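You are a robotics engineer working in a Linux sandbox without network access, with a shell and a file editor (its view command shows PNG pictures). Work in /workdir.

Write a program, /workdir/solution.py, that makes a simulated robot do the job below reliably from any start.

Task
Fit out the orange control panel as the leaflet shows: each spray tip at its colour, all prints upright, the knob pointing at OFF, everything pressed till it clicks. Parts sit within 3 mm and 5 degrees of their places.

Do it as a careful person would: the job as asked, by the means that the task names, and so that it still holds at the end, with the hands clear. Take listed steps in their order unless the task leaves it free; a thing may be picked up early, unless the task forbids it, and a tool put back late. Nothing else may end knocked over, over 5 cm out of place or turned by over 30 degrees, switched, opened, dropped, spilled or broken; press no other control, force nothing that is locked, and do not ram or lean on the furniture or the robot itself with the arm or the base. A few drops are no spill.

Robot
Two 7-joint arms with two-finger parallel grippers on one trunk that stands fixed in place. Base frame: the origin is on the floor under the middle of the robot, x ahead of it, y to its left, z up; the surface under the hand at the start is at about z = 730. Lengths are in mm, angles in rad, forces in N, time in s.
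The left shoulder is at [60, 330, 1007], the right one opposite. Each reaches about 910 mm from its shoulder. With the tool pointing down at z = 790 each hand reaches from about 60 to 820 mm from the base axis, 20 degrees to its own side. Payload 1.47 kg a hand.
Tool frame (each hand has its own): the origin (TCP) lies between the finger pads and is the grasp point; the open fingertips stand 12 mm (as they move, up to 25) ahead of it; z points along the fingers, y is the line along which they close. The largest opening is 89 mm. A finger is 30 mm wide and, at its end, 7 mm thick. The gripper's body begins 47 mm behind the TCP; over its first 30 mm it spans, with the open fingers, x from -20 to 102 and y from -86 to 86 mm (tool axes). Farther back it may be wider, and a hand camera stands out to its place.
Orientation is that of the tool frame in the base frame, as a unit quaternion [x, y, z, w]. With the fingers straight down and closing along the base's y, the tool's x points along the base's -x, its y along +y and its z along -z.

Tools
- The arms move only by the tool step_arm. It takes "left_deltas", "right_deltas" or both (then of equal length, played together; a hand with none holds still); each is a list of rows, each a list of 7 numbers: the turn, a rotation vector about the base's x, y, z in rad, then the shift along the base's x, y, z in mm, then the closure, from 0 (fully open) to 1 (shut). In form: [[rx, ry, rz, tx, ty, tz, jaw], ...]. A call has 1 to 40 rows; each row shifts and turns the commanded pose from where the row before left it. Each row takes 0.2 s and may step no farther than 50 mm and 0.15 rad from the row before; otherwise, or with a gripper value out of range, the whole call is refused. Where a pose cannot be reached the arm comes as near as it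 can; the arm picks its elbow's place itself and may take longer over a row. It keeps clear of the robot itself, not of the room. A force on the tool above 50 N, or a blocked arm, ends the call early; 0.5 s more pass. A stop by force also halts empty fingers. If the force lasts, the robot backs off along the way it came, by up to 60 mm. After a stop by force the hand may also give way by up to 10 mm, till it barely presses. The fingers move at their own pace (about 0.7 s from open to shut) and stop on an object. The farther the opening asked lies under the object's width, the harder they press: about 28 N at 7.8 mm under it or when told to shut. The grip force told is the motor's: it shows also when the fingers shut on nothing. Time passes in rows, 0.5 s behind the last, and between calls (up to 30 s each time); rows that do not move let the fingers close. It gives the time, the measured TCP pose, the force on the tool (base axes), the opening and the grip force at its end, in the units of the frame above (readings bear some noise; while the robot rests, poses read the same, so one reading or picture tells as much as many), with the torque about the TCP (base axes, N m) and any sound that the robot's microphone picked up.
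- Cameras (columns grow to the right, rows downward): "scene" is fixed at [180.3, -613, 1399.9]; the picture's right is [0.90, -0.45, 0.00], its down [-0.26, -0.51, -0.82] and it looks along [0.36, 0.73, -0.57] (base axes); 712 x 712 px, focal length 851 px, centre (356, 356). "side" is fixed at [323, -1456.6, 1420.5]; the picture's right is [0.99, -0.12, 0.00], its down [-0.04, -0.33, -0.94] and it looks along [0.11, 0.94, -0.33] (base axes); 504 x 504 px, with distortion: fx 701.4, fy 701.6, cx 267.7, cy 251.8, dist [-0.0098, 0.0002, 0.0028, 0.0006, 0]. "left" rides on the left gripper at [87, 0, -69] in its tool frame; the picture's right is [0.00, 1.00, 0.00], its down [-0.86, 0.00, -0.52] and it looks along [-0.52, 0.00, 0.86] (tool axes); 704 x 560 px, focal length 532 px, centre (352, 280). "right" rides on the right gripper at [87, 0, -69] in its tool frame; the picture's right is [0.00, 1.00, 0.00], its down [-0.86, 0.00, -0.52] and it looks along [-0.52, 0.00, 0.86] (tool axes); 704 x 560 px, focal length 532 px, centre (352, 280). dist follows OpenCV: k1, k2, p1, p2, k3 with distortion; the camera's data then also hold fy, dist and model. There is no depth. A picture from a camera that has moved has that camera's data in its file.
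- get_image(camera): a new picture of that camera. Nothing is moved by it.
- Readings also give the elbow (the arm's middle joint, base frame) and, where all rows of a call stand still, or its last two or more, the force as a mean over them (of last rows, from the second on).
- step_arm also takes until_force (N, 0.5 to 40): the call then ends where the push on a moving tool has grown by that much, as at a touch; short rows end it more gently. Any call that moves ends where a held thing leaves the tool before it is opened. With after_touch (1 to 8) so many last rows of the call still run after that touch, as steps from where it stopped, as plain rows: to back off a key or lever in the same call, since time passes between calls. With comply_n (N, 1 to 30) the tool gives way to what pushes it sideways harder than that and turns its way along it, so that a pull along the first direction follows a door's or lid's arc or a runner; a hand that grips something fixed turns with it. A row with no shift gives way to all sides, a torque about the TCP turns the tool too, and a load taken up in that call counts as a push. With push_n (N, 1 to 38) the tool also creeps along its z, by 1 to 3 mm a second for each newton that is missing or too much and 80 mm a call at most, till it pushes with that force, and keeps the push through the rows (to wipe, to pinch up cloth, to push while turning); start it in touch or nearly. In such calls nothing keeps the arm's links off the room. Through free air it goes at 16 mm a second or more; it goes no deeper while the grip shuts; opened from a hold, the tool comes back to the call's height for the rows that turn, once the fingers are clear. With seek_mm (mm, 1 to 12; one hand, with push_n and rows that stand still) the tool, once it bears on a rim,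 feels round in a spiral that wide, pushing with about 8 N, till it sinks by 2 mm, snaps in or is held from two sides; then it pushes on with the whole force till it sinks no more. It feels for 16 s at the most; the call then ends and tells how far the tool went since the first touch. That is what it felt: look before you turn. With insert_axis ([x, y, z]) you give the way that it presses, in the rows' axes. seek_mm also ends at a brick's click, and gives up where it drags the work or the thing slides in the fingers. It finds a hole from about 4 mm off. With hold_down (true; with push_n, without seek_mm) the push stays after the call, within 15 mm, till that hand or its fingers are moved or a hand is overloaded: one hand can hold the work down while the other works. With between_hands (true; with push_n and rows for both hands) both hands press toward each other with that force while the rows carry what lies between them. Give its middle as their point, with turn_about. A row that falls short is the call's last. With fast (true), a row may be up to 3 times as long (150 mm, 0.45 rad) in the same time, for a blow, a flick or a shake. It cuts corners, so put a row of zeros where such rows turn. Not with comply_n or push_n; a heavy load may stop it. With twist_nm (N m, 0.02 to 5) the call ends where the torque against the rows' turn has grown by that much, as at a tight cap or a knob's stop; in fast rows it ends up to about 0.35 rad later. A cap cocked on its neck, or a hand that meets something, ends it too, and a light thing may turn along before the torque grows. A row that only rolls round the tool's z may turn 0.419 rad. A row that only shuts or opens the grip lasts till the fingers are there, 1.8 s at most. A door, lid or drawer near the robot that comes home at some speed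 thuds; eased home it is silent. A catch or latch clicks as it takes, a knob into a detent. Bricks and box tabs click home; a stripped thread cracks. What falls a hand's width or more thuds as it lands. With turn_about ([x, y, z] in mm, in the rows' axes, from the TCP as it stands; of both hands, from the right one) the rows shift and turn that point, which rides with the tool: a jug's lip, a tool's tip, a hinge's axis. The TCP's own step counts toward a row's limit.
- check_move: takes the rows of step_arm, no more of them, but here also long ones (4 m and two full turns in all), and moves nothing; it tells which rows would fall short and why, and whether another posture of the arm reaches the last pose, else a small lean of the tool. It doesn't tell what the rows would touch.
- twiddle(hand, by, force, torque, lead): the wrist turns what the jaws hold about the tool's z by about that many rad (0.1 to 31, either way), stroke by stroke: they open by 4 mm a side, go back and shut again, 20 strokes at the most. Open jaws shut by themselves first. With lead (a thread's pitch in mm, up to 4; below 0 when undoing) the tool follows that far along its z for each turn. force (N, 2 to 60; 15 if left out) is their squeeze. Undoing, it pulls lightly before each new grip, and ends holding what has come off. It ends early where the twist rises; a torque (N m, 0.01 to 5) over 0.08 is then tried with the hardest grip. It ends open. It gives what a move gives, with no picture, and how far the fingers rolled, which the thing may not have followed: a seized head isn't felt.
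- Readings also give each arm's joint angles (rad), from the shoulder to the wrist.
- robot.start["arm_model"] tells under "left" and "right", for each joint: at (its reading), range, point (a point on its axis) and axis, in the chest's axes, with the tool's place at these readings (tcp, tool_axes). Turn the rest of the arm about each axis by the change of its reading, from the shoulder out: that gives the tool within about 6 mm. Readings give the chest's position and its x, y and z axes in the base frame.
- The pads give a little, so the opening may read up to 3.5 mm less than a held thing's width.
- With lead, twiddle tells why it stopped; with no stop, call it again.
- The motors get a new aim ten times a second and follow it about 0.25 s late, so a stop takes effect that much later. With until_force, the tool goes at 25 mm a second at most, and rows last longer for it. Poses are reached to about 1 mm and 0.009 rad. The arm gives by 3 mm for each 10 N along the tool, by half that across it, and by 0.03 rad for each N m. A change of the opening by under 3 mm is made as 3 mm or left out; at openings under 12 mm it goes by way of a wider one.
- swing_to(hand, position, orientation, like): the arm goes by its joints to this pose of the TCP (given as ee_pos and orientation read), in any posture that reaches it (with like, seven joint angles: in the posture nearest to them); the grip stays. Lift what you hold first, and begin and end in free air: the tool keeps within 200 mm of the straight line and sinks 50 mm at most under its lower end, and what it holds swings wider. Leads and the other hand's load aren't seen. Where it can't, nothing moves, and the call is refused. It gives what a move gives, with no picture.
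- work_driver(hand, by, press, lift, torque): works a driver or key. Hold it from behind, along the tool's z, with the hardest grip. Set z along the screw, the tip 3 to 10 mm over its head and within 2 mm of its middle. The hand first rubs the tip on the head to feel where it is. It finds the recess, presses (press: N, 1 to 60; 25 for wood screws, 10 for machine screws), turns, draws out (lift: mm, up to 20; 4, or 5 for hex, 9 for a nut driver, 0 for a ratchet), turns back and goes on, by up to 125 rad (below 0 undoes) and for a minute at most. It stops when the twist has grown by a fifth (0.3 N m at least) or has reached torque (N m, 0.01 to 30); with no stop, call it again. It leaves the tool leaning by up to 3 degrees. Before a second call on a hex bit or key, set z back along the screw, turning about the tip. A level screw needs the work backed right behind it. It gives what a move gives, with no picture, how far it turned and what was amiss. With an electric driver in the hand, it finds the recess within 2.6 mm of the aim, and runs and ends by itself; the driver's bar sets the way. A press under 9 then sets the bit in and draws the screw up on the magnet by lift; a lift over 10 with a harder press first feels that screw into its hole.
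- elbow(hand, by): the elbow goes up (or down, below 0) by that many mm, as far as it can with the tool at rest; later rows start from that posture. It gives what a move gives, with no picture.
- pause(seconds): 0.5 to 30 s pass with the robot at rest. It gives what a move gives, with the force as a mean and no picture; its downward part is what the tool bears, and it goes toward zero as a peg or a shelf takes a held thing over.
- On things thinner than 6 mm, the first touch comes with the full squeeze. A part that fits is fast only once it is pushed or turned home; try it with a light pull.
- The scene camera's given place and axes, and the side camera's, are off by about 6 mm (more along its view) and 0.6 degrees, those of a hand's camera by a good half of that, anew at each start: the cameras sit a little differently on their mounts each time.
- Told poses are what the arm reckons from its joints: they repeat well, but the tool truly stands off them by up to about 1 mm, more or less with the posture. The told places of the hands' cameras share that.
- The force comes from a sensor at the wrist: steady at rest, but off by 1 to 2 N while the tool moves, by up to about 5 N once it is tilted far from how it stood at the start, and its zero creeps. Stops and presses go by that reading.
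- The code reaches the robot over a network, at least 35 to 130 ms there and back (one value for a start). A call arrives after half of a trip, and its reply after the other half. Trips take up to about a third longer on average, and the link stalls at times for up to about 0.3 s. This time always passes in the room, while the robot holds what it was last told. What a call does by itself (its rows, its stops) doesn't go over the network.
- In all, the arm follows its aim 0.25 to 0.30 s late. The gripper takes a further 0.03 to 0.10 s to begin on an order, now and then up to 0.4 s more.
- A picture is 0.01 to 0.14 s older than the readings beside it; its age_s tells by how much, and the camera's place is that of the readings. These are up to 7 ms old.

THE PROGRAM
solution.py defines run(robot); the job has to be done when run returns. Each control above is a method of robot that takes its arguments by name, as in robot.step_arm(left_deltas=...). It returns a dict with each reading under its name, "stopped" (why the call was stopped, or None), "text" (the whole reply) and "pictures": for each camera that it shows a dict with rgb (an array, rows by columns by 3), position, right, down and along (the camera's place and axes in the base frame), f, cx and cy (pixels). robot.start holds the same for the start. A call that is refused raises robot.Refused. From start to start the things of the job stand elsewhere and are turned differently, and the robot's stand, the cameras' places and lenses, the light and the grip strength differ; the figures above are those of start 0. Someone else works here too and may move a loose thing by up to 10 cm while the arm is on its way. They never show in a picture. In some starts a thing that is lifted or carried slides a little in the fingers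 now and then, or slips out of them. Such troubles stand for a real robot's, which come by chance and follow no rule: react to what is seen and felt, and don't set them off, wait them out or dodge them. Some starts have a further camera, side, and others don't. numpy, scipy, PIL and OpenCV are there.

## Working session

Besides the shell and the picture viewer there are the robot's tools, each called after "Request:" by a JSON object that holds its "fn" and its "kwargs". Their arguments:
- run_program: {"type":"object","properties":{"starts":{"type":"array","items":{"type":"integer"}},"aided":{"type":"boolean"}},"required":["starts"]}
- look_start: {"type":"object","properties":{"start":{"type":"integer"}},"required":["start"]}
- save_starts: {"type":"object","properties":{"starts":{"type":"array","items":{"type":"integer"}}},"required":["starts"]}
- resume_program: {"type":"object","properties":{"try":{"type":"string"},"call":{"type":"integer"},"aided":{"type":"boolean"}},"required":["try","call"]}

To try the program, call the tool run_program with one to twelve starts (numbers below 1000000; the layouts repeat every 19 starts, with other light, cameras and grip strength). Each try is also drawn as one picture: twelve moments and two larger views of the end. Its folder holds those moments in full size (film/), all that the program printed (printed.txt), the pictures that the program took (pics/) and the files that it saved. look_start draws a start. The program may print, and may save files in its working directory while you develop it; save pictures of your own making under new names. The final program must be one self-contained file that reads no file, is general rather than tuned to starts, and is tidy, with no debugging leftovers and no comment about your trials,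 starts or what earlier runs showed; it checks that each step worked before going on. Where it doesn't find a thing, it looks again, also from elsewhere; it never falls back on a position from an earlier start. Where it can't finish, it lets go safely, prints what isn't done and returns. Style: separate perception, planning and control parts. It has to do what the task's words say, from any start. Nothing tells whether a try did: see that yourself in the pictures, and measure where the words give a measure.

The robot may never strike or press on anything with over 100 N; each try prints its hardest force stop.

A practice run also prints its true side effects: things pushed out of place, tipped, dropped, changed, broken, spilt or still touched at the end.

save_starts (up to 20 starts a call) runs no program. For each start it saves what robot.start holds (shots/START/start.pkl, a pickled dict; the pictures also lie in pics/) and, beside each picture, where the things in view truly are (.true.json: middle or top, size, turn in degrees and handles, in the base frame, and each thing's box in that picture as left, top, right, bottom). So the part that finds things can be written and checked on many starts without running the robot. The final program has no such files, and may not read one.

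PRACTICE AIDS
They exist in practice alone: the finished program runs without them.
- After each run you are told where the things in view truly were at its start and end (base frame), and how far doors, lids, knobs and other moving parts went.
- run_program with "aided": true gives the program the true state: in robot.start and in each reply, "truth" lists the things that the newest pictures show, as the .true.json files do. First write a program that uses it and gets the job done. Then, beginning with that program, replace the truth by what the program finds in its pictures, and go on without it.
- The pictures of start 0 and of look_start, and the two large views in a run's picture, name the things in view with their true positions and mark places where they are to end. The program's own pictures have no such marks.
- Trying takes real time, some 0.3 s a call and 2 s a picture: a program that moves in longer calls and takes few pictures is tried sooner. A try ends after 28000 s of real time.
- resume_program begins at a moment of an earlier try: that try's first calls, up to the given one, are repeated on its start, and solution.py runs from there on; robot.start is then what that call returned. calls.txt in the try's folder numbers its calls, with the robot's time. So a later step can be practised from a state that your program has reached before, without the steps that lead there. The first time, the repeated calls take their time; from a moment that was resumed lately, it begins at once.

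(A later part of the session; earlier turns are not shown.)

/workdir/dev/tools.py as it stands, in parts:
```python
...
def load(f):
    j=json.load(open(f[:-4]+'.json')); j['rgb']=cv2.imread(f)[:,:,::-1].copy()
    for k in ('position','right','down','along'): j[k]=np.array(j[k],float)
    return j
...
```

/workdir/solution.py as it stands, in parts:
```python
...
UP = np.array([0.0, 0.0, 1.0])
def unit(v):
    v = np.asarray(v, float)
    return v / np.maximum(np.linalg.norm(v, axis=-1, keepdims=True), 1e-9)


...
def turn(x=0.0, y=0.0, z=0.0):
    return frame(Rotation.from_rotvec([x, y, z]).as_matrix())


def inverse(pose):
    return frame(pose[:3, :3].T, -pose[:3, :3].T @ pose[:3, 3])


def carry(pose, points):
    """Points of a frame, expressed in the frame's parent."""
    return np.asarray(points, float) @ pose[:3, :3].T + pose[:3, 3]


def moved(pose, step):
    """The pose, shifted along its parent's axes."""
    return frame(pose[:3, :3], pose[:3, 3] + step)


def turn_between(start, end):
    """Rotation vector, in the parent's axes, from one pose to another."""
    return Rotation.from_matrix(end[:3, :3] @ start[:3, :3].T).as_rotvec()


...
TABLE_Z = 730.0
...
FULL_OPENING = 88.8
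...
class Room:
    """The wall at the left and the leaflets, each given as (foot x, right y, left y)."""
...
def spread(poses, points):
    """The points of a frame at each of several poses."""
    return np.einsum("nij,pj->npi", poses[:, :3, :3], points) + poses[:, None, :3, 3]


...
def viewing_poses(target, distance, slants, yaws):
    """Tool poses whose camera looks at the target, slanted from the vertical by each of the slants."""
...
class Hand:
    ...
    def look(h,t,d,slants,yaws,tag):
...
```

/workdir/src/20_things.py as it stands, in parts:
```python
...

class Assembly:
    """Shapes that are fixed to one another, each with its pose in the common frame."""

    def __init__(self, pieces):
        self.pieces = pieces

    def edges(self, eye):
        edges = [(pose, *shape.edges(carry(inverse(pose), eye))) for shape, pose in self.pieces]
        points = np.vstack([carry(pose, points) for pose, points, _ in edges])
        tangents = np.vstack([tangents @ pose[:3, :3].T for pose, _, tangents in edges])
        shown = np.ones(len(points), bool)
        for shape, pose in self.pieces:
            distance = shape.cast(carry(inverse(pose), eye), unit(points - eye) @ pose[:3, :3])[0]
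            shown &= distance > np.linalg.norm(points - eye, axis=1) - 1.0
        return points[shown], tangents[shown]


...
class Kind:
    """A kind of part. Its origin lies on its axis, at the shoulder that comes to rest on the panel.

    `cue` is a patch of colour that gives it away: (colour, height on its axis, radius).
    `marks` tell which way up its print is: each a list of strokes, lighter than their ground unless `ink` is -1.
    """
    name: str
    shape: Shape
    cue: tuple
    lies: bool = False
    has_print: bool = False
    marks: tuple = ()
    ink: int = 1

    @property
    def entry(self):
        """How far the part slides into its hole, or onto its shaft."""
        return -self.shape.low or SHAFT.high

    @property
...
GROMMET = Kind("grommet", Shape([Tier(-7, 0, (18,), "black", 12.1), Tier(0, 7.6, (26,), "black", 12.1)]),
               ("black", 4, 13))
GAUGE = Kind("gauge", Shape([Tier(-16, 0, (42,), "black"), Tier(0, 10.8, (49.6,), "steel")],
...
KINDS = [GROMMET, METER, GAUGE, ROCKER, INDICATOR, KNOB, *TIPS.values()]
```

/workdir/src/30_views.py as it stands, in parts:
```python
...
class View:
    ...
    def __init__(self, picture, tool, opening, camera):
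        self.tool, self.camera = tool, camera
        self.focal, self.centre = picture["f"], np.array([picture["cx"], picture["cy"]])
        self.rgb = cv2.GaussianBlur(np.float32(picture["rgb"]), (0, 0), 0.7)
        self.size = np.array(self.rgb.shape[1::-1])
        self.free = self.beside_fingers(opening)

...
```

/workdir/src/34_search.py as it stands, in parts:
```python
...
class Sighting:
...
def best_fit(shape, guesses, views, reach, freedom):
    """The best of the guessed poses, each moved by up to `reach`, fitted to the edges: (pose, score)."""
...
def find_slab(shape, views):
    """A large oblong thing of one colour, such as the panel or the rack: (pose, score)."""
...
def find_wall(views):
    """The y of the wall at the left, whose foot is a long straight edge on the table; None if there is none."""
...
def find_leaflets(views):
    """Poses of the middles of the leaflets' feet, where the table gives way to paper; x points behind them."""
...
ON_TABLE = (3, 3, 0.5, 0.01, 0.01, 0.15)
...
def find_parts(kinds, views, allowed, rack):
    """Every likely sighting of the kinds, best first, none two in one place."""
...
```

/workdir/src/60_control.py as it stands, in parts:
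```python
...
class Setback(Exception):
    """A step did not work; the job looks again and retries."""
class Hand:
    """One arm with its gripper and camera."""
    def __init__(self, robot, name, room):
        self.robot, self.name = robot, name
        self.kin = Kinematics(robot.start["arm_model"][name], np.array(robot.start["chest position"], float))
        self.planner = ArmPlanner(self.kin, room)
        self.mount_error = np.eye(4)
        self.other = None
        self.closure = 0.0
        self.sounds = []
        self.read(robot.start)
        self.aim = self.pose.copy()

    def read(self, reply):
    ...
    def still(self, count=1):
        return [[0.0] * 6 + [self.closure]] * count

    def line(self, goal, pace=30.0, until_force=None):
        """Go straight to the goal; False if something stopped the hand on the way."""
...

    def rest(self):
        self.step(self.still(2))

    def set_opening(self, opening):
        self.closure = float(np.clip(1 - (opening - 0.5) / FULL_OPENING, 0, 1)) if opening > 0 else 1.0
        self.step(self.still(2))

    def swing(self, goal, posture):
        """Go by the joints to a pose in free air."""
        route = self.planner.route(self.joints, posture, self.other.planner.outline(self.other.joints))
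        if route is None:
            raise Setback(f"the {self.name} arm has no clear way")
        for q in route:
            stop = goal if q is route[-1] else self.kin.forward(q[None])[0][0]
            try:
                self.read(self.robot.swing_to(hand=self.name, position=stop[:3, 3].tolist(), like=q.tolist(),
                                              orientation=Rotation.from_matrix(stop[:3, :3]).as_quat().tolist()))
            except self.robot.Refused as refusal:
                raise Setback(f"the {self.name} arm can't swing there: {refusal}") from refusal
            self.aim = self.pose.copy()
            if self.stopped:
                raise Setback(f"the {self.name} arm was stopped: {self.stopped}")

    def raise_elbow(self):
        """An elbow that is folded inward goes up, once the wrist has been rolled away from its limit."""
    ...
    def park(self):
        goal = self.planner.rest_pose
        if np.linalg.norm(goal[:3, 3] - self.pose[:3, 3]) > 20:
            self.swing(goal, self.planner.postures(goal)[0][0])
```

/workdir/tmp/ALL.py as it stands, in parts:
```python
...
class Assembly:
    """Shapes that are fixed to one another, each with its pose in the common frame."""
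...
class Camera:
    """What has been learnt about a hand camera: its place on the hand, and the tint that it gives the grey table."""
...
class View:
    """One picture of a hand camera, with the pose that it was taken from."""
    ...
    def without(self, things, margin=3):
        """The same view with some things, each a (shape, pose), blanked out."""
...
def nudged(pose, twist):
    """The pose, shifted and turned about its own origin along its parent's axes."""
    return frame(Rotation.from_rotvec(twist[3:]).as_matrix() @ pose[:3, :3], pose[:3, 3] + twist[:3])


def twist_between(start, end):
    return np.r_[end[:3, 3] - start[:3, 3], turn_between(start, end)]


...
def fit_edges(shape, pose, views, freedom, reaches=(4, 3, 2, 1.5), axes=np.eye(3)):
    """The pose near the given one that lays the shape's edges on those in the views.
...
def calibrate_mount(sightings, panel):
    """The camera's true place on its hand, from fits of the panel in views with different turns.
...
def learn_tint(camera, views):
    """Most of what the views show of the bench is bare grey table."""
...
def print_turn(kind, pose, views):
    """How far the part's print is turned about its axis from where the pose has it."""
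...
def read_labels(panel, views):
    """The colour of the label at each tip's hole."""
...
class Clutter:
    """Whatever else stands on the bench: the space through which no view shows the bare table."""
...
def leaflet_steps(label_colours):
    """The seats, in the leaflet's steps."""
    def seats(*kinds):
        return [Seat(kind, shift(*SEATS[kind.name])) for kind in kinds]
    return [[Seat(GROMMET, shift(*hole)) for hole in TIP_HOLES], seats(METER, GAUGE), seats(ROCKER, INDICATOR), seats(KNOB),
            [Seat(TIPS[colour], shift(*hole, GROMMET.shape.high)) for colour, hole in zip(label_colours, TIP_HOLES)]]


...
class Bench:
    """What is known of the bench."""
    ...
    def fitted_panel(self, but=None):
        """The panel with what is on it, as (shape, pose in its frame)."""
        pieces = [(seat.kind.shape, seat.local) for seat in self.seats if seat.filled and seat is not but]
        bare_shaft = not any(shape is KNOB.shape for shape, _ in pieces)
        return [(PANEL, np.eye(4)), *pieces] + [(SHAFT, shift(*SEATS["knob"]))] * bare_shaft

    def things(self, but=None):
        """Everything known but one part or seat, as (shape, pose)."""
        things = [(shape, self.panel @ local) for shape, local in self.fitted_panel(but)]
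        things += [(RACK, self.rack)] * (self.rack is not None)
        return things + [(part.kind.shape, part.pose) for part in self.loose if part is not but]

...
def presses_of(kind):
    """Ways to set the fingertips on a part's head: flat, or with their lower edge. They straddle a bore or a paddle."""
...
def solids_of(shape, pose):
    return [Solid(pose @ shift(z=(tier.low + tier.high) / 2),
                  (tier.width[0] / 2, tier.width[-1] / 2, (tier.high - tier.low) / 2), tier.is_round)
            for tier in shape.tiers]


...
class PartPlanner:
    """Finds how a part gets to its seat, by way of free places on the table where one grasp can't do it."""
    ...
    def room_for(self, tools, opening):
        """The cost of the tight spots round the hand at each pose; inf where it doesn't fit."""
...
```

```bash
cd /workdir && python3 - <<'E'
p='/workdir/src/60_control.py'; s=open(p).read()
s=s.replace("        self.mount_error = np.eye(4)\n","        self.camera = Camera()\n")
s=s.replace('''    def rest(self):''','''    def settle(self, goal, tolerance=0.4, tries=5):
        """Take out what is left between the fingertips and their goal, a little at a time."""
        tips = (0, 0, 25)
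        for _ in range(tries):
            miss, spin = carry(goal, tips) - carry(self.pose, tips), turn_between(self.pose, goal)
            if np.linalg.norm(miss * (1, 1, 0.5)) < tolerance and np.linalg.norm(spin) < 0.012:
                break
            self.line(nudged(self.aim, np.r_[0.7 * miss, spin * (np.linalg.norm(spin) > 0.008)]))

    def rise(self, height):
        self.line(moved(self.aim, height * UP))

    def rest(self):''')
s=s.replace('''    def swing(self, goal, posture):''','''    def look(self):
        self.rest()
        return View(self.robot.get_image(camera=self.name)["pictures"][self.name], self.pose, self.opening, self.camera)

    def swing(self, goal, posture):''')
s=s.replace('''        goal = self.planner.rest_pose
        if np.linalg.norm(goal[:3, 3] - self.pose[:3, 3]) > 20:
            self.swing(goal, self.planner.postures(goal)[0][0])
''','''        if np.linalg.norm(self.planner.rest_pose[:3, 3] - self.pose[:3, 3]) > 20:
            self.swing(self.planner.rest_pose, self.planner.rest_posture)
''')
open(p,'w').write(s)
E
cat > src/36_close.py <<'E'
def find_panel(bench, view, held=()):
    """The panel's pose in a close view that has it about where it was, and how well the picture bears that out."""
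    view = view.without([*held, *[(part.kind.shape, part.pose) for part in bench.loose]])
    fit = fit_edges(Assembly(bench.fitted_panel()), bench.panel, [view], (3, 3, 0.2, 0.001, 0.001, 0.015), (7, 5, 3, 2, 1.5))
    return fit.pose, fit.support * (fit.count > 60)


def sight_closely(part, views):
    """A closer sighting of a part near its last known pose, with its print read."""
    kind = part.kind
    upright = part.pose[2, 2] > 0.9
    turns = 24 if kind is KNOB and upright else 2 if kind is METER else 1
    guesses = [part.pose @ turn(z=2 * np.pi * k / turns) for k in range(turns)]
    pose, score = best_fit(kind.shape, guesses, views, 5, ON_TABLE)
    leaning, better = best_fit(kind.shape, [pose], views, 1, LEANING)
    if better > 1.15 * score:
        pose, score = leaning, better
    if kind.marks and upright:
        pose = pose @ turn(z=print_turn(kind, pose, views))
    return Sighting(kind, pose, score)


def sight_in_hand(kind, held, view):
    """The part's pose in the tool frame, starting from what it was thought to be. It slides only along the pads."""
    pose = view.tool @ held
    closing = view.tool[:3, 1]
    axes = np.stack([unit(np.cross(closing, pose[:3, 2])), closing, pose[:3, 2]], 1)
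    spin = 0.1 if kind is KNOB else 0.01
    fit = fit_edges(kind.shape, pose, [view], (1.5, 0.3, 0.4, 0.005, 0.03, spin), (6, 4, 3, 2, 1.5), axes)
    if kind is GAUGE:
        fit.pose = fit.pose @ turn(z=print_turn(kind, fit.pose, [view]))
    return inverse(view.tool) @ fit.pose, fit.support


E
sed -i 's/^ON_TABLE = .*/ON_TABLE, LEANING = (3, 3, 0.3, 0.01, 0.01, 0.15), (3, 3, 2, 0.15, 0.15, 0.15)/' src/34_search.py
cat > src/70_scout.py <<'E'
class Scout:
    """Takes the hand cameras round the bench and keeps what is known of it up to date."""

    SWEEPS = {"right": ((-170, 30), (0, 0.4, 0.8, 1.2)), "left": ((230, 400), (0, 0.9, -0.9, 1.3, -1.3))}
    LEAST_SCORE = 0.25

    def __init__(self, hands, bench):
        self.hands, self.bench = hands, bench

    def view_of(self, hand, target, distance, slants, yaws):
        """A picture of the target from the first of the given directions that the hand can take, or None."""
        poses = viewing_poses(target, distance, slants, yaws)
        postures, found = hand.planner.postures(poses)
        outline = spread(poses, hand.planner.HAND)
        found &= (self.bench.room.distance(outline).min(1) > 25) & (outline[..., 2].min(1) > TABLE_Z + 100)
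        for k in np.flatnonzero(found):
            if hand.has_way_to(postures[k]):
                hand.swing(poses[k], postures[k])
                return hand.look()
        return None

    def sweep(self):
        views = []
        for name, (rows, yaws) in self.SWEEPS.items():
            hand = self.hands[name]
            hand.take_over()
            hand.set_opening(FULL_OPENING)
            targets = [(x, y, TABLE_Z + 10) for y, way in zip(rows, (1, -1)) for x in (370, 550, 730)[::way]]
            own = [view for target in targets if (view := self.view_of(hand, target, 340, (0, 0.2, 0.4, 0.55, 0.7), yaws))]
            learn_tint(hand.camera, own)
            views += own
        return views

    def calibrate(self, hand):
        """Learn where the hand's camera truly sits, by viewing the panel from several sides. Returns the views."""
        hand.take_over()
        views = []
        for yaw, slant, distance in ((0, 0.45, 290), (1.57, 0.35, 290), (-1.57, 0.6, 290), (2.6, 0.5, 260), (-2.6, 0.75, 260)):
            views.append(self.view_of(hand, self.bench.panel[:3, 3], distance, slant + 0.15 * np.arange(4), yaw + np.array([0, 0.4, -0.4])))
        views = list(filter(None, views))
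        for reach in (10, 3):
            fits = [fit_edges(PANEL, best_fit(PANEL, [self.bench.panel], [view], reach, (5, 5, 5, 0.01, 0.01, 0.02))[0],
                              [view], (5, 5, 5, 0.01, 0.01, 0.02)) for view in views]
            sightings = [(view, fit) for view, fit in zip(views, fits) if fit.support > 0.6 and fit.count > 300]
            if len(sightings) < 2:
                raise Setback("the panel isn't where it was")
            hand.camera.mount, self.bench.panel = calibrate_mount(sightings, self.bench.panel)
        return views

    def survey(self):
        bench = self.bench
        views = self.sweep()
        bench.room.wall_y = find_wall(views) or np.inf
        bench.room.leaflets = find_leaflets(views) or bench.room.leaflets
        bench.panel, score = find_slab(PANEL, views)
        if score < 0.4:
            raise Setback("the panel wasn't found")
        close = [view for name in ("left", "right") for view in self.calibrate(self.hands[name])]
        rack, score = find_slab(RACK, views)
        bench.rack = rack if score > 0.25 else None
        self.steps = leaflet_steps(read_labels(bench.panel, close))
        bench.seats = sum(self.steps, [])
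        open_table = (bench.room.distance(MAP_POINTS) > 8) & (MAP_POINTS[..., 0] > 255)
        allowed = open_table & (solids_of(PANEL, bench.panel)[0].distance(MAP_POINTS) > 5) & (MAP_POINTS[..., 1] > rack[1, 3] - 210)
        sightings = find_parts(KINDS, views, allowed, bench.rack)
        bench.loose = []
        for kind in KINDS:
            wanted = sum(seat.kind is kind and not seat.filled for seat in bench.seats)
            bench.loose += [s for s in sightings if s.kind is kind and s.score > self.LEAST_SCORE][:wanted]
        bench.clutter = Clutter(views + close, bench.things(), open_table)


E
cat > src/80_job.py <<'E'
# =============================================================================
# The job
# =============================================================================


class Job:
    def __init__(self, robot):
        self.bench = Bench(Room())
        self.hands = {name: Hand(robot, name, self.bench.room) for name in ("left", "right")}
        left, right = self.hands.values()
        for hand, other in ((left, right), (right, left)):
            hand.other = other
            hand.planner.parked_arm = other.planner.outline(other.planner.rest_posture)
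        self.arms = {name: hand.planner for name, hand in self.hands.items()}
        self.scout = Scout(self.hands, self.bench)

    def planner(self, but=None):
        return PartPlanner(self.arms, self.bench, but)

    def next_move(self, seats):
        """The first of the seats that a part can be brought to: (seat, part, transfers)."""
        for seat in seats:
            goal = self.bench.panel @ seat.local
            at_seat = self.planner().holds(seat.kind, moved(goal, 0.4 * seat.kind.entry * UP), tilt_cost=0.8)
            for part in [part for part in self.bench.loose if part.kind is seat.kind]:
                route = self.planner(part).route(seat.kind, part.pose, at_seat, goal)
                if route:
                    return seat, part, route
        raise Setback("there is no way to bring a part to its seat")

    def go_over(self, hold):
        hand = self.hands[hold.hand]
        hand.take_over()
        hand.swing(moved(hold.tool, PartPlanner.LIFT * UP), hold.posture)
        return hand

    def take(self, part, hold):
        """Pick the part up and return its pose in the tool frame; None if it lies otherwise than was planned for."""
        self.hands[hold.hand].set_opening(max(hold.opening + 15, 60))
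        hand = self.go_over(hold)
        planned = part.pose
        for height in (40, 0):
            seen = sight_closely(part, [hand.look()])
            note('seen', seen.score, twist_between(part.pose, seen.pose))
            if seen.score < self.scout.LEAST_SCORE:
                raise Setback(f"the {part.kind.name} isn't where it was")
            part.pose = seen.pose
            tool = part.pose @ inverse(planned) @ hold.tool
            if np.linalg.norm(turn_between(planned, part.pose)) > 0.15 or np.isinf(self.planner(part).room_for(tool[None], hold.opening)[0]):
                hand.line(moved(hold.tool, PartPlanner.LIFT * UP))
                return None
            if not height:
                hand.set_opening(hold.opening)
                hand.lower_to(moved(tool, 25 * UP))
                hand.settle(moved(tool, 25 * UP))
                hand.lower_to(moved(hand.aim, -25 * UP))
                hand.settle(tool, 0.6, 3)
            else:
                hand.lower_to(moved(tool, height * UP))
        hand.set_opening(0)
        hand.rest()
        note('grip', hand.opening, hold.grasp.width, hand.squeeze, hand.force, twist_between(tool, hand.pose))
        if abs(hand.opening - hold.grasp.width) > (15 if hold.grasp.is_rough else 3.5):
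            raise Setback(f"the fingers missed the {part.kind.name}")
        held = inverse(hand.pose) @ part.pose
        held[:3, :3] = inverse(turn(z=hold.spin) @ hold.grasp.pose)[:3, :3]
        held[1, 3] = inverse(hold.grasp.pose)[1, 3]
        self.bench.loose.remove(part)
        hand.rise(PartPlanner.LIFT)
        return held

    def put_down(self, kind, held, transfer):
        hold = transfer.leave
        hand = self.go_over(hold)
        pose = transfer.pose @ turn(z=hold.spin - transfer.take.spin)
        tool = hold.tool
        if not hold.grasp.is_rough:
            new, support = sight_in_hand(kind, held, hand.look())
            note('in hand', support, twist_between(held, new), hand.opening)
            held = new
            tool = pose @ inverse(held)
        hand.lower_to(moved(tool, 6 * UP))
        hand.line(moved(hand.aim, -8 * UP), pace=1.0, until_force=2.5)
        note('down', twist_between(tool, hand.pose), hand.stopped)
        hand.set_opening(hold.opening)
        self.bench.loose.insert(0, Sighting(kind, moved(pose, (hand.pose[:3, 3] - tool[:3, 3]) * (1, 1, 0)), 1.0))
        hand.rise(PartPlanner.LIFT)

    def insert(self, seat, held, transfer):
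        kind, hold = seat.kind, transfer.leave
        hand = self.go_over(hold)
        for height in (25, 4, 1.5):
            view = hand.look()
            new, support = sight_in_hand(kind, held, view)
            note('in hand', support, twist_between(held, new), hand.opening)
            held = new
            panel, support = find_panel(self.bench, view, [(kind.shape, hand.pose @ held)])
            note('panel', support, twist_between(self.bench.panel, panel))
            if support < 0.4:
                raise Setback("the panel isn't where it was")
            self.bench.panel = panel
            home = panel @ seat.local @ turn(z=hold.spin - transfer.take.spin) @ inverse(held)
            hand.lower_to(moved(home, (kind.entry + height) * UP))
        hand.settle(moved(home, (kind.entry + 1.5) * UP), 0.25, 8)
        note('hover', twist_between(home, hand.pose))
        hand.line(moved(hand.aim, -(kind.entry + 1.5) * UP), pace=1.0, until_force=3)
        note('touch', twist_between(home, hand.pose), hand.force, hand.stopped is not None)
        if hand.pose[2, 3] - home[2, 3] > kind.entry - 2:
            hand.step(hand.still(2), push_n=10, seek_mm=3, insert_axis=[0, 0, -1])
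            note('seek', twist_between(home, hand.pose), hand.force, hand.text[:400])
        else:
            hand.line(moved(hand.aim, -(hand.pose[2, 3] - home[2, 3] + 3) * UP), pace=1.0, until_force=8)
            note('push', twist_between(home, hand.pose), hand.force, hand.sounds)
        if hand.pose[2, 3] - home[2, 3] > kind.entry - 2:
            raise Setback(f"the {kind.name} didn't go in")
        hand.set_opening(hold.opening)
        seat.filled = True
        hand.rise(PartPlanner.LIFT - 10)

    def press(self, seat):
        kind = seat.kind
        holds = self.planner(seat).holds(kind, self.bench.panel @ seat.local, presses_of(kind), tilt_cost=0.8)
        if not holds:
            raise Setback(f"the {kind.name} can't be pressed")
        hold = min(holds, key=lambda hold: hold.cost + hold.grasp.cost + 0.1 * np.abs(hold.posture - self.hands[hold.hand].joints).max())
        self.hands[hold.hand].set_opening(hold.opening)
        hand = self.go_over(hold)
        hand.lower_to(moved(hold.tool, (kind.entry + 2) * UP))
        hand.settle(moved(hold.tool, (kind.entry + 2) * UP))
        hand.sounds.clear()
        hand.line(moved(hand.aim, -(kind.entry + 6) * UP), pace=1.0, until_force=3)
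        note('top', twist_between(hold.tool, hand.pose), hand.force, hand.sounds)
        for _ in range(20):
            hand.line(moved(hand.aim, -1.2 * UP))
            note('  ', round(hand.pose[2, 3] - hold.tool[2, 3], 1), hand.force, hand.sounds)
            if hand.sounds or hand.force[2] > 34:
                break
        seat.home = True
        hand.rise(PartPlanner.LIFT)

    def fit(self, step):
        while todo := [seat for seat in step if not seat.filled]:
            seat, part, route = self.next_move(todo)
            note('==', seat.kind.name, part.pose[:3, 3], [(t.take.hand, pitch_of(t.take.grasp), round(t.cost, 1)) for t in route])
            held = self.take(part, route[0].take)
            if held is None:
                continue
            if len(route) > 1:
                self.put_down(seat.kind, held, route[0])
            else:
                self.insert(seat, held, route[0])
                self.press(seat)

    def do(self):
        self.hands["right"].park()
        self.hands["left"].raise_elbow()
        self.scout.survey()
        for step in self.scout.steps:
            self.fit(step)
        for hand in self.hands.values():
            hand.park()


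def run(robot):
    Job(robot).do()
E
python3 - <<'E'
p='/workdir/src/60_control.py'; s=open(p).read()
s=s.replace('''    def rise(self, height):''','''    def lower_to(self, goal):
        if not self.line(goal, pace=5.0, until_force=6):
            raise Setback(f"the {self.name} hand met something on its way down")

    def rise(self, height):''')
s=s.replace('''    def swing(self, goal, posture):
        """Go by the joints to a pose in free air."""
        route = self.planner.route(self.joints, posture, self.other.planner.outline(self.other.joints))
''','''    def has_way_to(self, posture):
        return self.planner.route(self.joints, posture, self.other.planner.outline(self.other.joints))

    def swing(self, goal, posture):
        """Go by the joints to a pose in free air."""
        route = self.has_way_to(posture)
''')
s+='''    def take_over(self):
        self.other.park()


'''
open(p,'w').write(s)
E
cat > dev/notes.py <<'E'

import pickle as _pk
def _fmt(x):
    if isinstance(x,np.ndarray):
        if x.shape==(6,): return '[%.1f %.1f %.1f|%.1f %.1f %.1f]'%(*x[:3],*np.degrees(x[3:]))
        return '['+' '.join('%.1f'%v for v in x.ravel())+']'
    if isinstance(x,(float,np.floating)): return '%.2f'%x
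    return str(x).replace('np.float64','')
_calls=[0]; _out=open('notes.txt','w')
def note(*a): _out.write('%d '%_calls[0]+' '.join(map(_fmt,a))+'\n'); _out.flush()
def pitch_of(g):
    if g.is_rough: return 'E%d'%round(np.degrees(np.arccos(abs(g.pose[2,1]))))
    return int(round(np.degrees(np.arctan2(g.pose[2,0],-g.pose[2,2]))))
class _Counting:
    def __init__(s,r): s._r=r
    def __getattr__(s,n):
        f=getattr(s._r,n)
        if n in('start','Refused'): return f
        def g(**k):
            _calls[0]+=1; r=f(**k)
            if r.get('heard'): note('HEARD',r['heard'])
            if r.get('stopped') and 'as was asked' not in r['stopped']: note('STOPPED',r['stopped'][:200])
            return r
        return g
_run=run
def run(robot):
    import traceback
    try: _run(_Counting(robot))
    except Exception: note(traceback.format_exc()[-900:]); print('CRASH')
E
cat > build.sh <<'E'
cd /workdir; cat src/*.py dev/notes.py "$@" > solution.py; python3 -m py_compile solution.py
E
sh build.sh
```

```text
(no output)
```

Request:
{"fn": "run_program", "kwargs": {"starts": [0]}}

```text
start 0: the program ran to its end; ended at 150 s after 81 calls; force stops 0; side effects: cp grommet0 is still touched; picture: runs/013_start0/film.png
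truly, at the start (base frame, mm): control panel middle [620.0, 115.0, 753.0], turned -90.0 degrees; grommet middle [398.0, -16.0, 737.0], turned 142.0 degrees; red spray tip middle [629.0, -85.0, 750.0], turned -90.0 degrees; grommet middle [402.0, 286.0, 737.0], turned -139.0 degrees; yellow spray tip middle [430.0, -126.0, 741.0], turned 36.0 degrees; grommet middle [723.0, 89.0, 737.0], turned -174.0 degrees; green spray tip middle [726.0, -155.0, 741.0], turned -180.0 degrees; grommet middle [402.0, 151.0, 737.0], turned 76.0 degrees; white spray tip middle [528.0, -122.0, 741.0], turned -113.0 degrees; grommet middle [329.0, 312.0, 737.0], turned 113.0 degrees; black spray tip middle [567.0, -153.0, 741.0], turned 63.0 degrees; pressure gauge middle [474.0, 122.0, 743.0], turned 89.0 degrees; hour meter middle [472.0, 13.0, 742.0], turned 162.0 degrees; blue indicator middle [538.0, 411.0, 741.0], turned 89.0 degrees; rocker unit middle [493.0, 299.0, 744.0], turned 122.0 degrees; soap knob middle [486.0, 201.0, 739.0], turned -45.0 degrees
truly, at the end (base frame, mm): control panel middle [620.0, 115.0, 753.0], turned -90.0 degrees; grommet middle [398.0, -17.0, 738.0], turned 142.0 degrees; red spray tip middle [629.0, -85.0, 750.0], turned -90.0 degrees; grommet middle [402.0, 286.0, 737.0], turned -139.0 degrees; yellow spray tip middle [430.0, -126.0, 741.0], turned 36.0 degrees; grommet middle [723.0, 89.0, 737.0], turned -174.0 degrees; green spray tip middle [726.0, -155.0, 741.0], turned -180.0 degrees; grommet middle [402.0, 151.0, 737.0], turned 76.0 degrees; white spray tip middle [528.0, -122.0, 741.0], turned -113.0 degrees; grommet middle [329.0, 312.0, 737.0], turned 113.0 degrees; black spray tip middle [567.0, -153.0, 741.0], turned 63.0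 degrees; pressure gauge middle [474.0, 122.0, 743.0], turned 89.0 degrees; hour meter middle [472.0, 13.0, 742.0], turned 162.0 degrees; blue indicator middle [538.0, 411.0, 741.0], turned 89.0 degrees; rocker unit middle [493.0, 299.0, 744.0], turned 122.0 degrees; soap knob middle [486.0, 201.0, 739.0], turned -45.0 degrees
CRASH
```

```bash
cd /workdir && cat runs/013_start0/notes.txt; tail -8 runs/013_start0/calls.txt | cut -c1-250
```

```text
63 == grommet [398.3 -16.1 737.2] [('left', 0, (1.3))]
68 seen 0.57 [-0.7 -0.4 -0.1|0.1 -0.3 -2.1]
71 seen 0.37 [0.2 -0.1 -0.2|0.1 0.1 -2.1]
81 grip 16.30 26 27.50 [-0.3 -0.2 -0.2] [0.5 0.2 -0.4|-0.1 -0.2 -0.1]
81 Traceback (most recent call last):
  File "solution.py", line 1763, in run
    try: _run(_Counting(robot))
         ~~~~^^^^^^^^^^^^^^^^^^
  File "solution.py", line 1735, in run
    Job(robot).do()
    ~~~~~~~~~~~~~^^
  File "solution.py", line 1729, in do
    self.fit(step)
    ~~~~~~~~^^^^^^
  File "solution.py", line 1715, in fit
    held = self.take(part, route[0].take)
  File "solution.py", line 1634, in take
    raise Setback(f"the fingers missed the {part.kind.name}")
<run_path>.Setback: the fingers missed the grommet

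74 141.7 s step_arm
75 142.7 s step_arm
76 144.3 s step_arm
77 145.3 s step_arm
78 146.3 s step_arm
79 147.3 s step_arm
80 148.9 s step_arm
81 149.8 s step_arm
```

```bash
cd /workdir && cat > solution.py <<'E'
import numpy as np
def run(robot):
    print([k for k in robot.start if 'left' not in k and 'right' not in k])
    for o in (28,25,22,19,16,22,25):
        c=1-(o-0.5)/88.8
        r=robot.step_arm(left_deltas=[[0]*6+[c]]*3)
        print(o,r['left_opening'],r['left_gripper_force'])
        if o!=28: robot.get_image(camera='left')
E
```

```text
(no output)
```

Request:
{"fn": "resume_program", "kwargs": {"try": "013_start0", "call": 79}}

```text
start 0: the program ran to its end; ended at 157 s after 13 calls; force stops 0; side effects: cp grommet0 is still touched; picture: runs/014_start0/film.png
truly, at the start (base frame, mm): control panel middle [620.0, 115.0, 753.0], turned -90.0 degrees; grommet middle [398.0, -16.0, 737.0], turned 142.0 degrees; red spray tip middle [629.0, -85.0, 750.0], turned -90.0 degrees; grommet middle [402.0, 286.0, 737.0], turned -139.0 degrees; yellow spray tip middle [430.0, -126.0, 741.0], turned 36.0 degrees; grommet middle [723.0, 89.0, 737.0], turned -174.0 degrees; green spray tip middle [726.0, -155.0, 741.0], turned -180.0 degrees; grommet middle [402.0, 151.0, 737.0], turned 76.0 degrees; white spray tip middle [528.0, -122.0, 741.0], turned -113.0 degrees; grommet middle [329.0, 312.0, 737.0], turned 113.0 degrees; black spray tip middle [567.0, -153.0, 741.0], turned 63.0 degrees; pressure gauge middle [474.0, 122.0, 743.0], turned 89.0 degrees; hour meter middle [472.0, 13.0, 742.0], turned 162.0 degrees; blue indicator middle [538.0, 411.0, 741.0], turned 89.0 degrees; rocker unit middle [493.0, 299.0,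 744.0], turned 122.0 degrees; soap knob middle [486.0, 201.0, 739.0], turned -45.0 degrees
truly, at the end (base frame, mm): control panel middle [620.0, 115.0, 753.0], turned -90.0 degrees; grommet middle [398.0, -16.0, 738.0], turned 141.0 degrees; red spray tip middle [629.0, -85.0, 750.0], turned -90.0 degrees; grommet middle [402.0, 286.0, 737.0], turned -139.0 degrees; yellow spray tip middle [430.0, -126.0, 741.0], turned 36.0 degrees; grommet middle [723.0, 89.0, 737.0], turned -174.0 degrees; green spray tip middle [726.0, -155.0, 741.0], turned -180.0 degrees; grommet middle [402.0, 151.0, 737.0], turned 76.0 degrees; white spray tip middle [528.0, -122.0, 741.0], turned -113.0 degrees; grommet middle [329.0, 312.0, 737.0], turned 113.0 degrees; black spray tip middle [567.0, -153.0, 741.0], turned 63.0 degrees; pressure gauge middle [474.0, 122.0, 743.0], turned 89.0 degrees; hour meter middle [472.0, 13.0, 742.0], turned 162.0 degrees; blue indicator middle [538.0, 411.0, 741.0], turned 89.0 degrees; rocker unit middle [493.0, 299.0, 744.0], turned 122.0 degrees; soap knob middle [486.0, 201.0, 739.0], turned -45.0 degrees
['stopped', 'text', 'time', 'chest position', 'chest axes', 'pictures', 'arm_model']
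28 28.1 0.0
25 23.7 3.3
22 22.3 4.3
19 21.2 7.0
16 19.1 11.7
22 23.2 3.4
25 23.2 3.2
```

```bash
cd /workdir && ls runs/014_start0/pics; python3 - <<'E'
import cv2,numpy as np,glob
f=[x for x in sorted(glob.glob('runs/014_start0/pics/*left.png'))][-6:]+['runs/013_start0/pics/'+sorted(__import__('os').listdir('runs/013_start0/pics'))[-1]]
a=[cv2.resize(cv2.imread(x)[280:480,252:452],None,fx=2,fy=2,interpolation=cv2.INTER_CUBIC) for x in f[:4]]
a=[(255*(x/255.)**0.5).astype(np.uint8) for x in a]
cv2.imwrite('tmp/m1.jpg',np.hstack(a))
E
```

```text
102_left.json
102_left.png
104_left.json
104_left.png
106_left.json
106_left.png
108_left.json
108_left.png
111_left.json
111_left.png
113_left.json
113_left.png
```

View /workdir/tmp/m1.jpg

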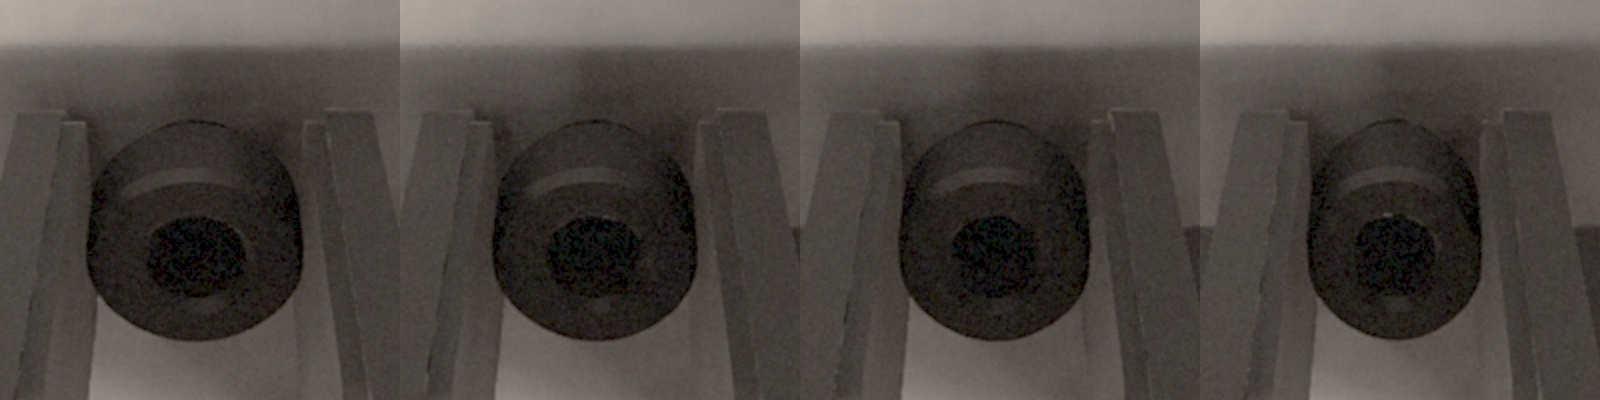

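```bash
cd /workdir && python3 - <<'E'
p='/workdir/src/20_things.py'; s=open(p).read()
s=s.replace('''class Assembly:''','''class Squashed:
    """A soft shape, narrowed along its y by a factor."""

    def __init__(self, shape, factor):
        self.shape, self.scale = shape, np.array([1, factor, 1])

    def edges(self, eye):
        points, tangents = self.shape.edges(eye / self.scale)
        return points * self.scale, unit(tangents * self.scale)


class Assembly:''')
s=s.replace("    lies: bool = False\n","    lies: bool = False\n    is_soft: bool = False\n")
s=s.replace('("black", 4, 13))','("black", 4, 13), is_soft=True)')
open(p,'w').write(s)
p='/workdir/src/30_views.py'; s=open(p).read()
s=s.replace("self.tool, self.camera = tool, camera","self.tool, self.opening, self.camera = tool, opening, camera")
open(p,'w').write(s)
p='/workdir/src/36_close.py'; s=open(p).read()
s=s.replace('''    fit = fit_edges(kind.shape, pose, [view], (1.5, 0.3, 0.4, 0.005, 0.03, spin), (6, 4, 3, 2, 1.5), axes)
''','''    shape = Squashed(kind.shape, (view.opening + 0.3) / kind.shape.head.width[0]) if kind.is_soft else kind.shape
    fit = fit_edges(shape, pose, [view], (1.5, 0.3, 0.4, 0.005, 0.03, spin), (6, 4, 3, 2, 1.5), axes)
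''')
open(p,'w').write(s)
p='/workdir/src/80_job.py'; s=open(p).read()
s=s.replace("        hand.set_opening(0)\n","        hand.set_opening(hold.grasp.width - 10)\n")
s=s.replace("(15 if hold.grasp.is_rough else 3.5):","(15 if hold.grasp.is_rough or part.kind.is_soft else 3.5) or hand.squeeze < 4:")
s=s.replace('''        held = inverse(hand.pose) @ part.pose
        held[:3, :3] = inverse(turn(z=hold.spin) @ hold.grasp.pose)[:3, :3]
''','''        held = inverse(hand.pose) @ part.pose
        held[:3, :3] = inverse(turn(z=hold.spin * part.kind.has_print) @ hold.grasp.pose)[:3, :3]
''')
s=s.replace("turn(z=hold.spin - transfer.take.spin)","turn(z=hold.spin * (not kind.has_print))")
s=s.replace("        for step in self.scout.steps:\n            self.fit(step)\n        for hand","        self.work()\n\n    def work(self):\n        for step in self.scout.steps:\n            self.fit(step)\n        for hand")
open(p,'w').write(s)
E
cat >> dev/notes.py <<'E'

import os as _os
_KN={k.name:k for k in KINDS}
def _save(job):
    b=job.bench
    if not _os.path.exists('clutter.npz'): np.savez_compressed('clutter.npz',g=np.float16(np.minimum(b.clutter.gaps,101)))
    _pk.dump(dict(wall=b.room.wall_y,leaf=b.room.leaflets,panel=b.panel,rack=b.rack,loose=[(p.kind.name,p.pose,p.score) for p in b.loose],
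      seats=[(s.kind.name,s.filled,s.home) for s in b.seats],cams={n:(h.camera.mount,h.camera.tint,h.closure) for n,h in job.hands.items()}),open('state%d.pkl'%_calls[0],'wb'))
_nm=Job.next_move
def _next(self,*a): _save(self); return _nm(self,*a)
Job.next_move=_next
def _resume(d,c):
    def do(job):
        S=_pk.load(open(f'/workdir/runs/{d}/state{c}.pkl','rb')); b=job.bench; _calls[0]=c
        b.room.wall_y,b.room.leaflets,b.panel,b.rack=S['wall'],S['leaf'],S['panel'],S['rack']
        b.loose=[Sighting(_KN[n],p,s) for n,p,s in S['loose']]
        job.scout.steps=leaflet_steps([n.split()[0] for n,_,_ in S['seats'][-5:]]); b.seats=sum(job.scout.steps,[])
        for s,(n,f,h) in zip(b.seats,S['seats']): s.filled,s.home=f,h
        for n,h in job.hands.items(): h.camera.mount,h.camera.tint,h.closure=S['cams'][n]
        b.clutter=Clutter.__new__(Clutter); b.clutter.gaps=np.float32(np.load(f'/workdir/runs/{d}/clutter.npz')['g'])
        job.work()
    Job.do=do
_look=Hand.look
def _look2(self):
    v=_look(self); open('views.pkl','ab').write(_pk.dumps((_calls[0],self.name,v.tool,v.opening,self.camera.mount.copy(),self.camera.tint.copy()))); return v
Hand.look=_look2
E
sh build.sh
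```

```text
(no output)
```

Request:
{"fn": "run_program", "kwargs": {"starts": [0]}}

```text
start 0: the program ran to its end; ended at 886 s after 619 calls; force stops 0; side effects: none; picture: runs/015_start0/film.png
truly, at the start (base frame, mm): control panel middle [620.0, 115.0, 753.0], turned -90.0 degrees; grommet middle [398.0, -16.0, 737.0], turned 142.0 degrees; red spray tip middle [629.0, -85.0, 750.0], turned -90.0 degrees; grommet middle [402.0, 286.0, 737.0], turned -139.0 degrees; yellow spray tip middle [430.0, -126.0, 741.0], turned 36.0 degrees; grommet middle [723.0, 89.0, 737.0], turned -174.0 degrees; green spray tip middle [726.0, -155.0, 741.0], turned -180.0 degrees; grommet middle [402.0, 151.0, 737.0], turned 76.0 degrees; white spray tip middle [528.0, -122.0, 741.0], turned -113.0 degrees; grommet middle [329.0, 312.0, 737.0], turned 113.0 degrees; black spray tip middle [567.0, -153.0, 741.0], turned 63.0 degrees; pressure gauge middle [474.0, 122.0, 743.0], turned 89.0 degrees; hour meter middle [472.0, 13.0, 742.0], turned 162.0 degrees; blue indicator middle [538.0, 411.0, 741.0], turned 89.0 degrees; rocker unit middle [493.0, 299.0, 744.0], turned 122.0 degrees; soap knob middle [486.0, 201.0, 739.0], turned -45.0 degrees
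truly, at the end (base frame, mm): control panel middle [638.0, 108.0, 753.0], turned -91.0 degrees; grommet middle [680.0, 211.0, 765.0], turned -24.0 degrees; red spray tip middle [629.0, -85.0, 750.0], turned -90.0 degrees; grommet middle [679.0, 159.0, 765.0], turned 115.0 degrees; yellow spray tip middle [430.0, -126.0, 741.0], turned 36.0 degrees; grommet middle [676.0, 3.0, 765.0], turned 83.0 degrees; green spray tip middle [726.0, -155.0, 741.0], turned -180.0 degrees; grommet middle [677.0, 55.0, 765.0], turned -39.0 degrees; white spray tip middle [528.0, -122.0, 741.0], turned -113.0 degrees; grommet middle [678.0, 107.0, 765.0], turned 98.0 degrees; black spray tip middle [567.0, -153.0, 741.0], turned 63.0 degrees; pressure gauge middle [606.0, 211.0, 762.0], turned -83.0 degrees; hour meter middle [605.0, 145.0, 761.0], turned -91.0 degrees; blue indicator middle [604.0, 93.0, 766.0], turned 72.0 degrees; rocker unit middle [603.0, 51.0, 763.0], turned -91.0 degrees; soap knob middle [486.0, 201.0, 739.0], turned -45.0 degrees
CRASH
```

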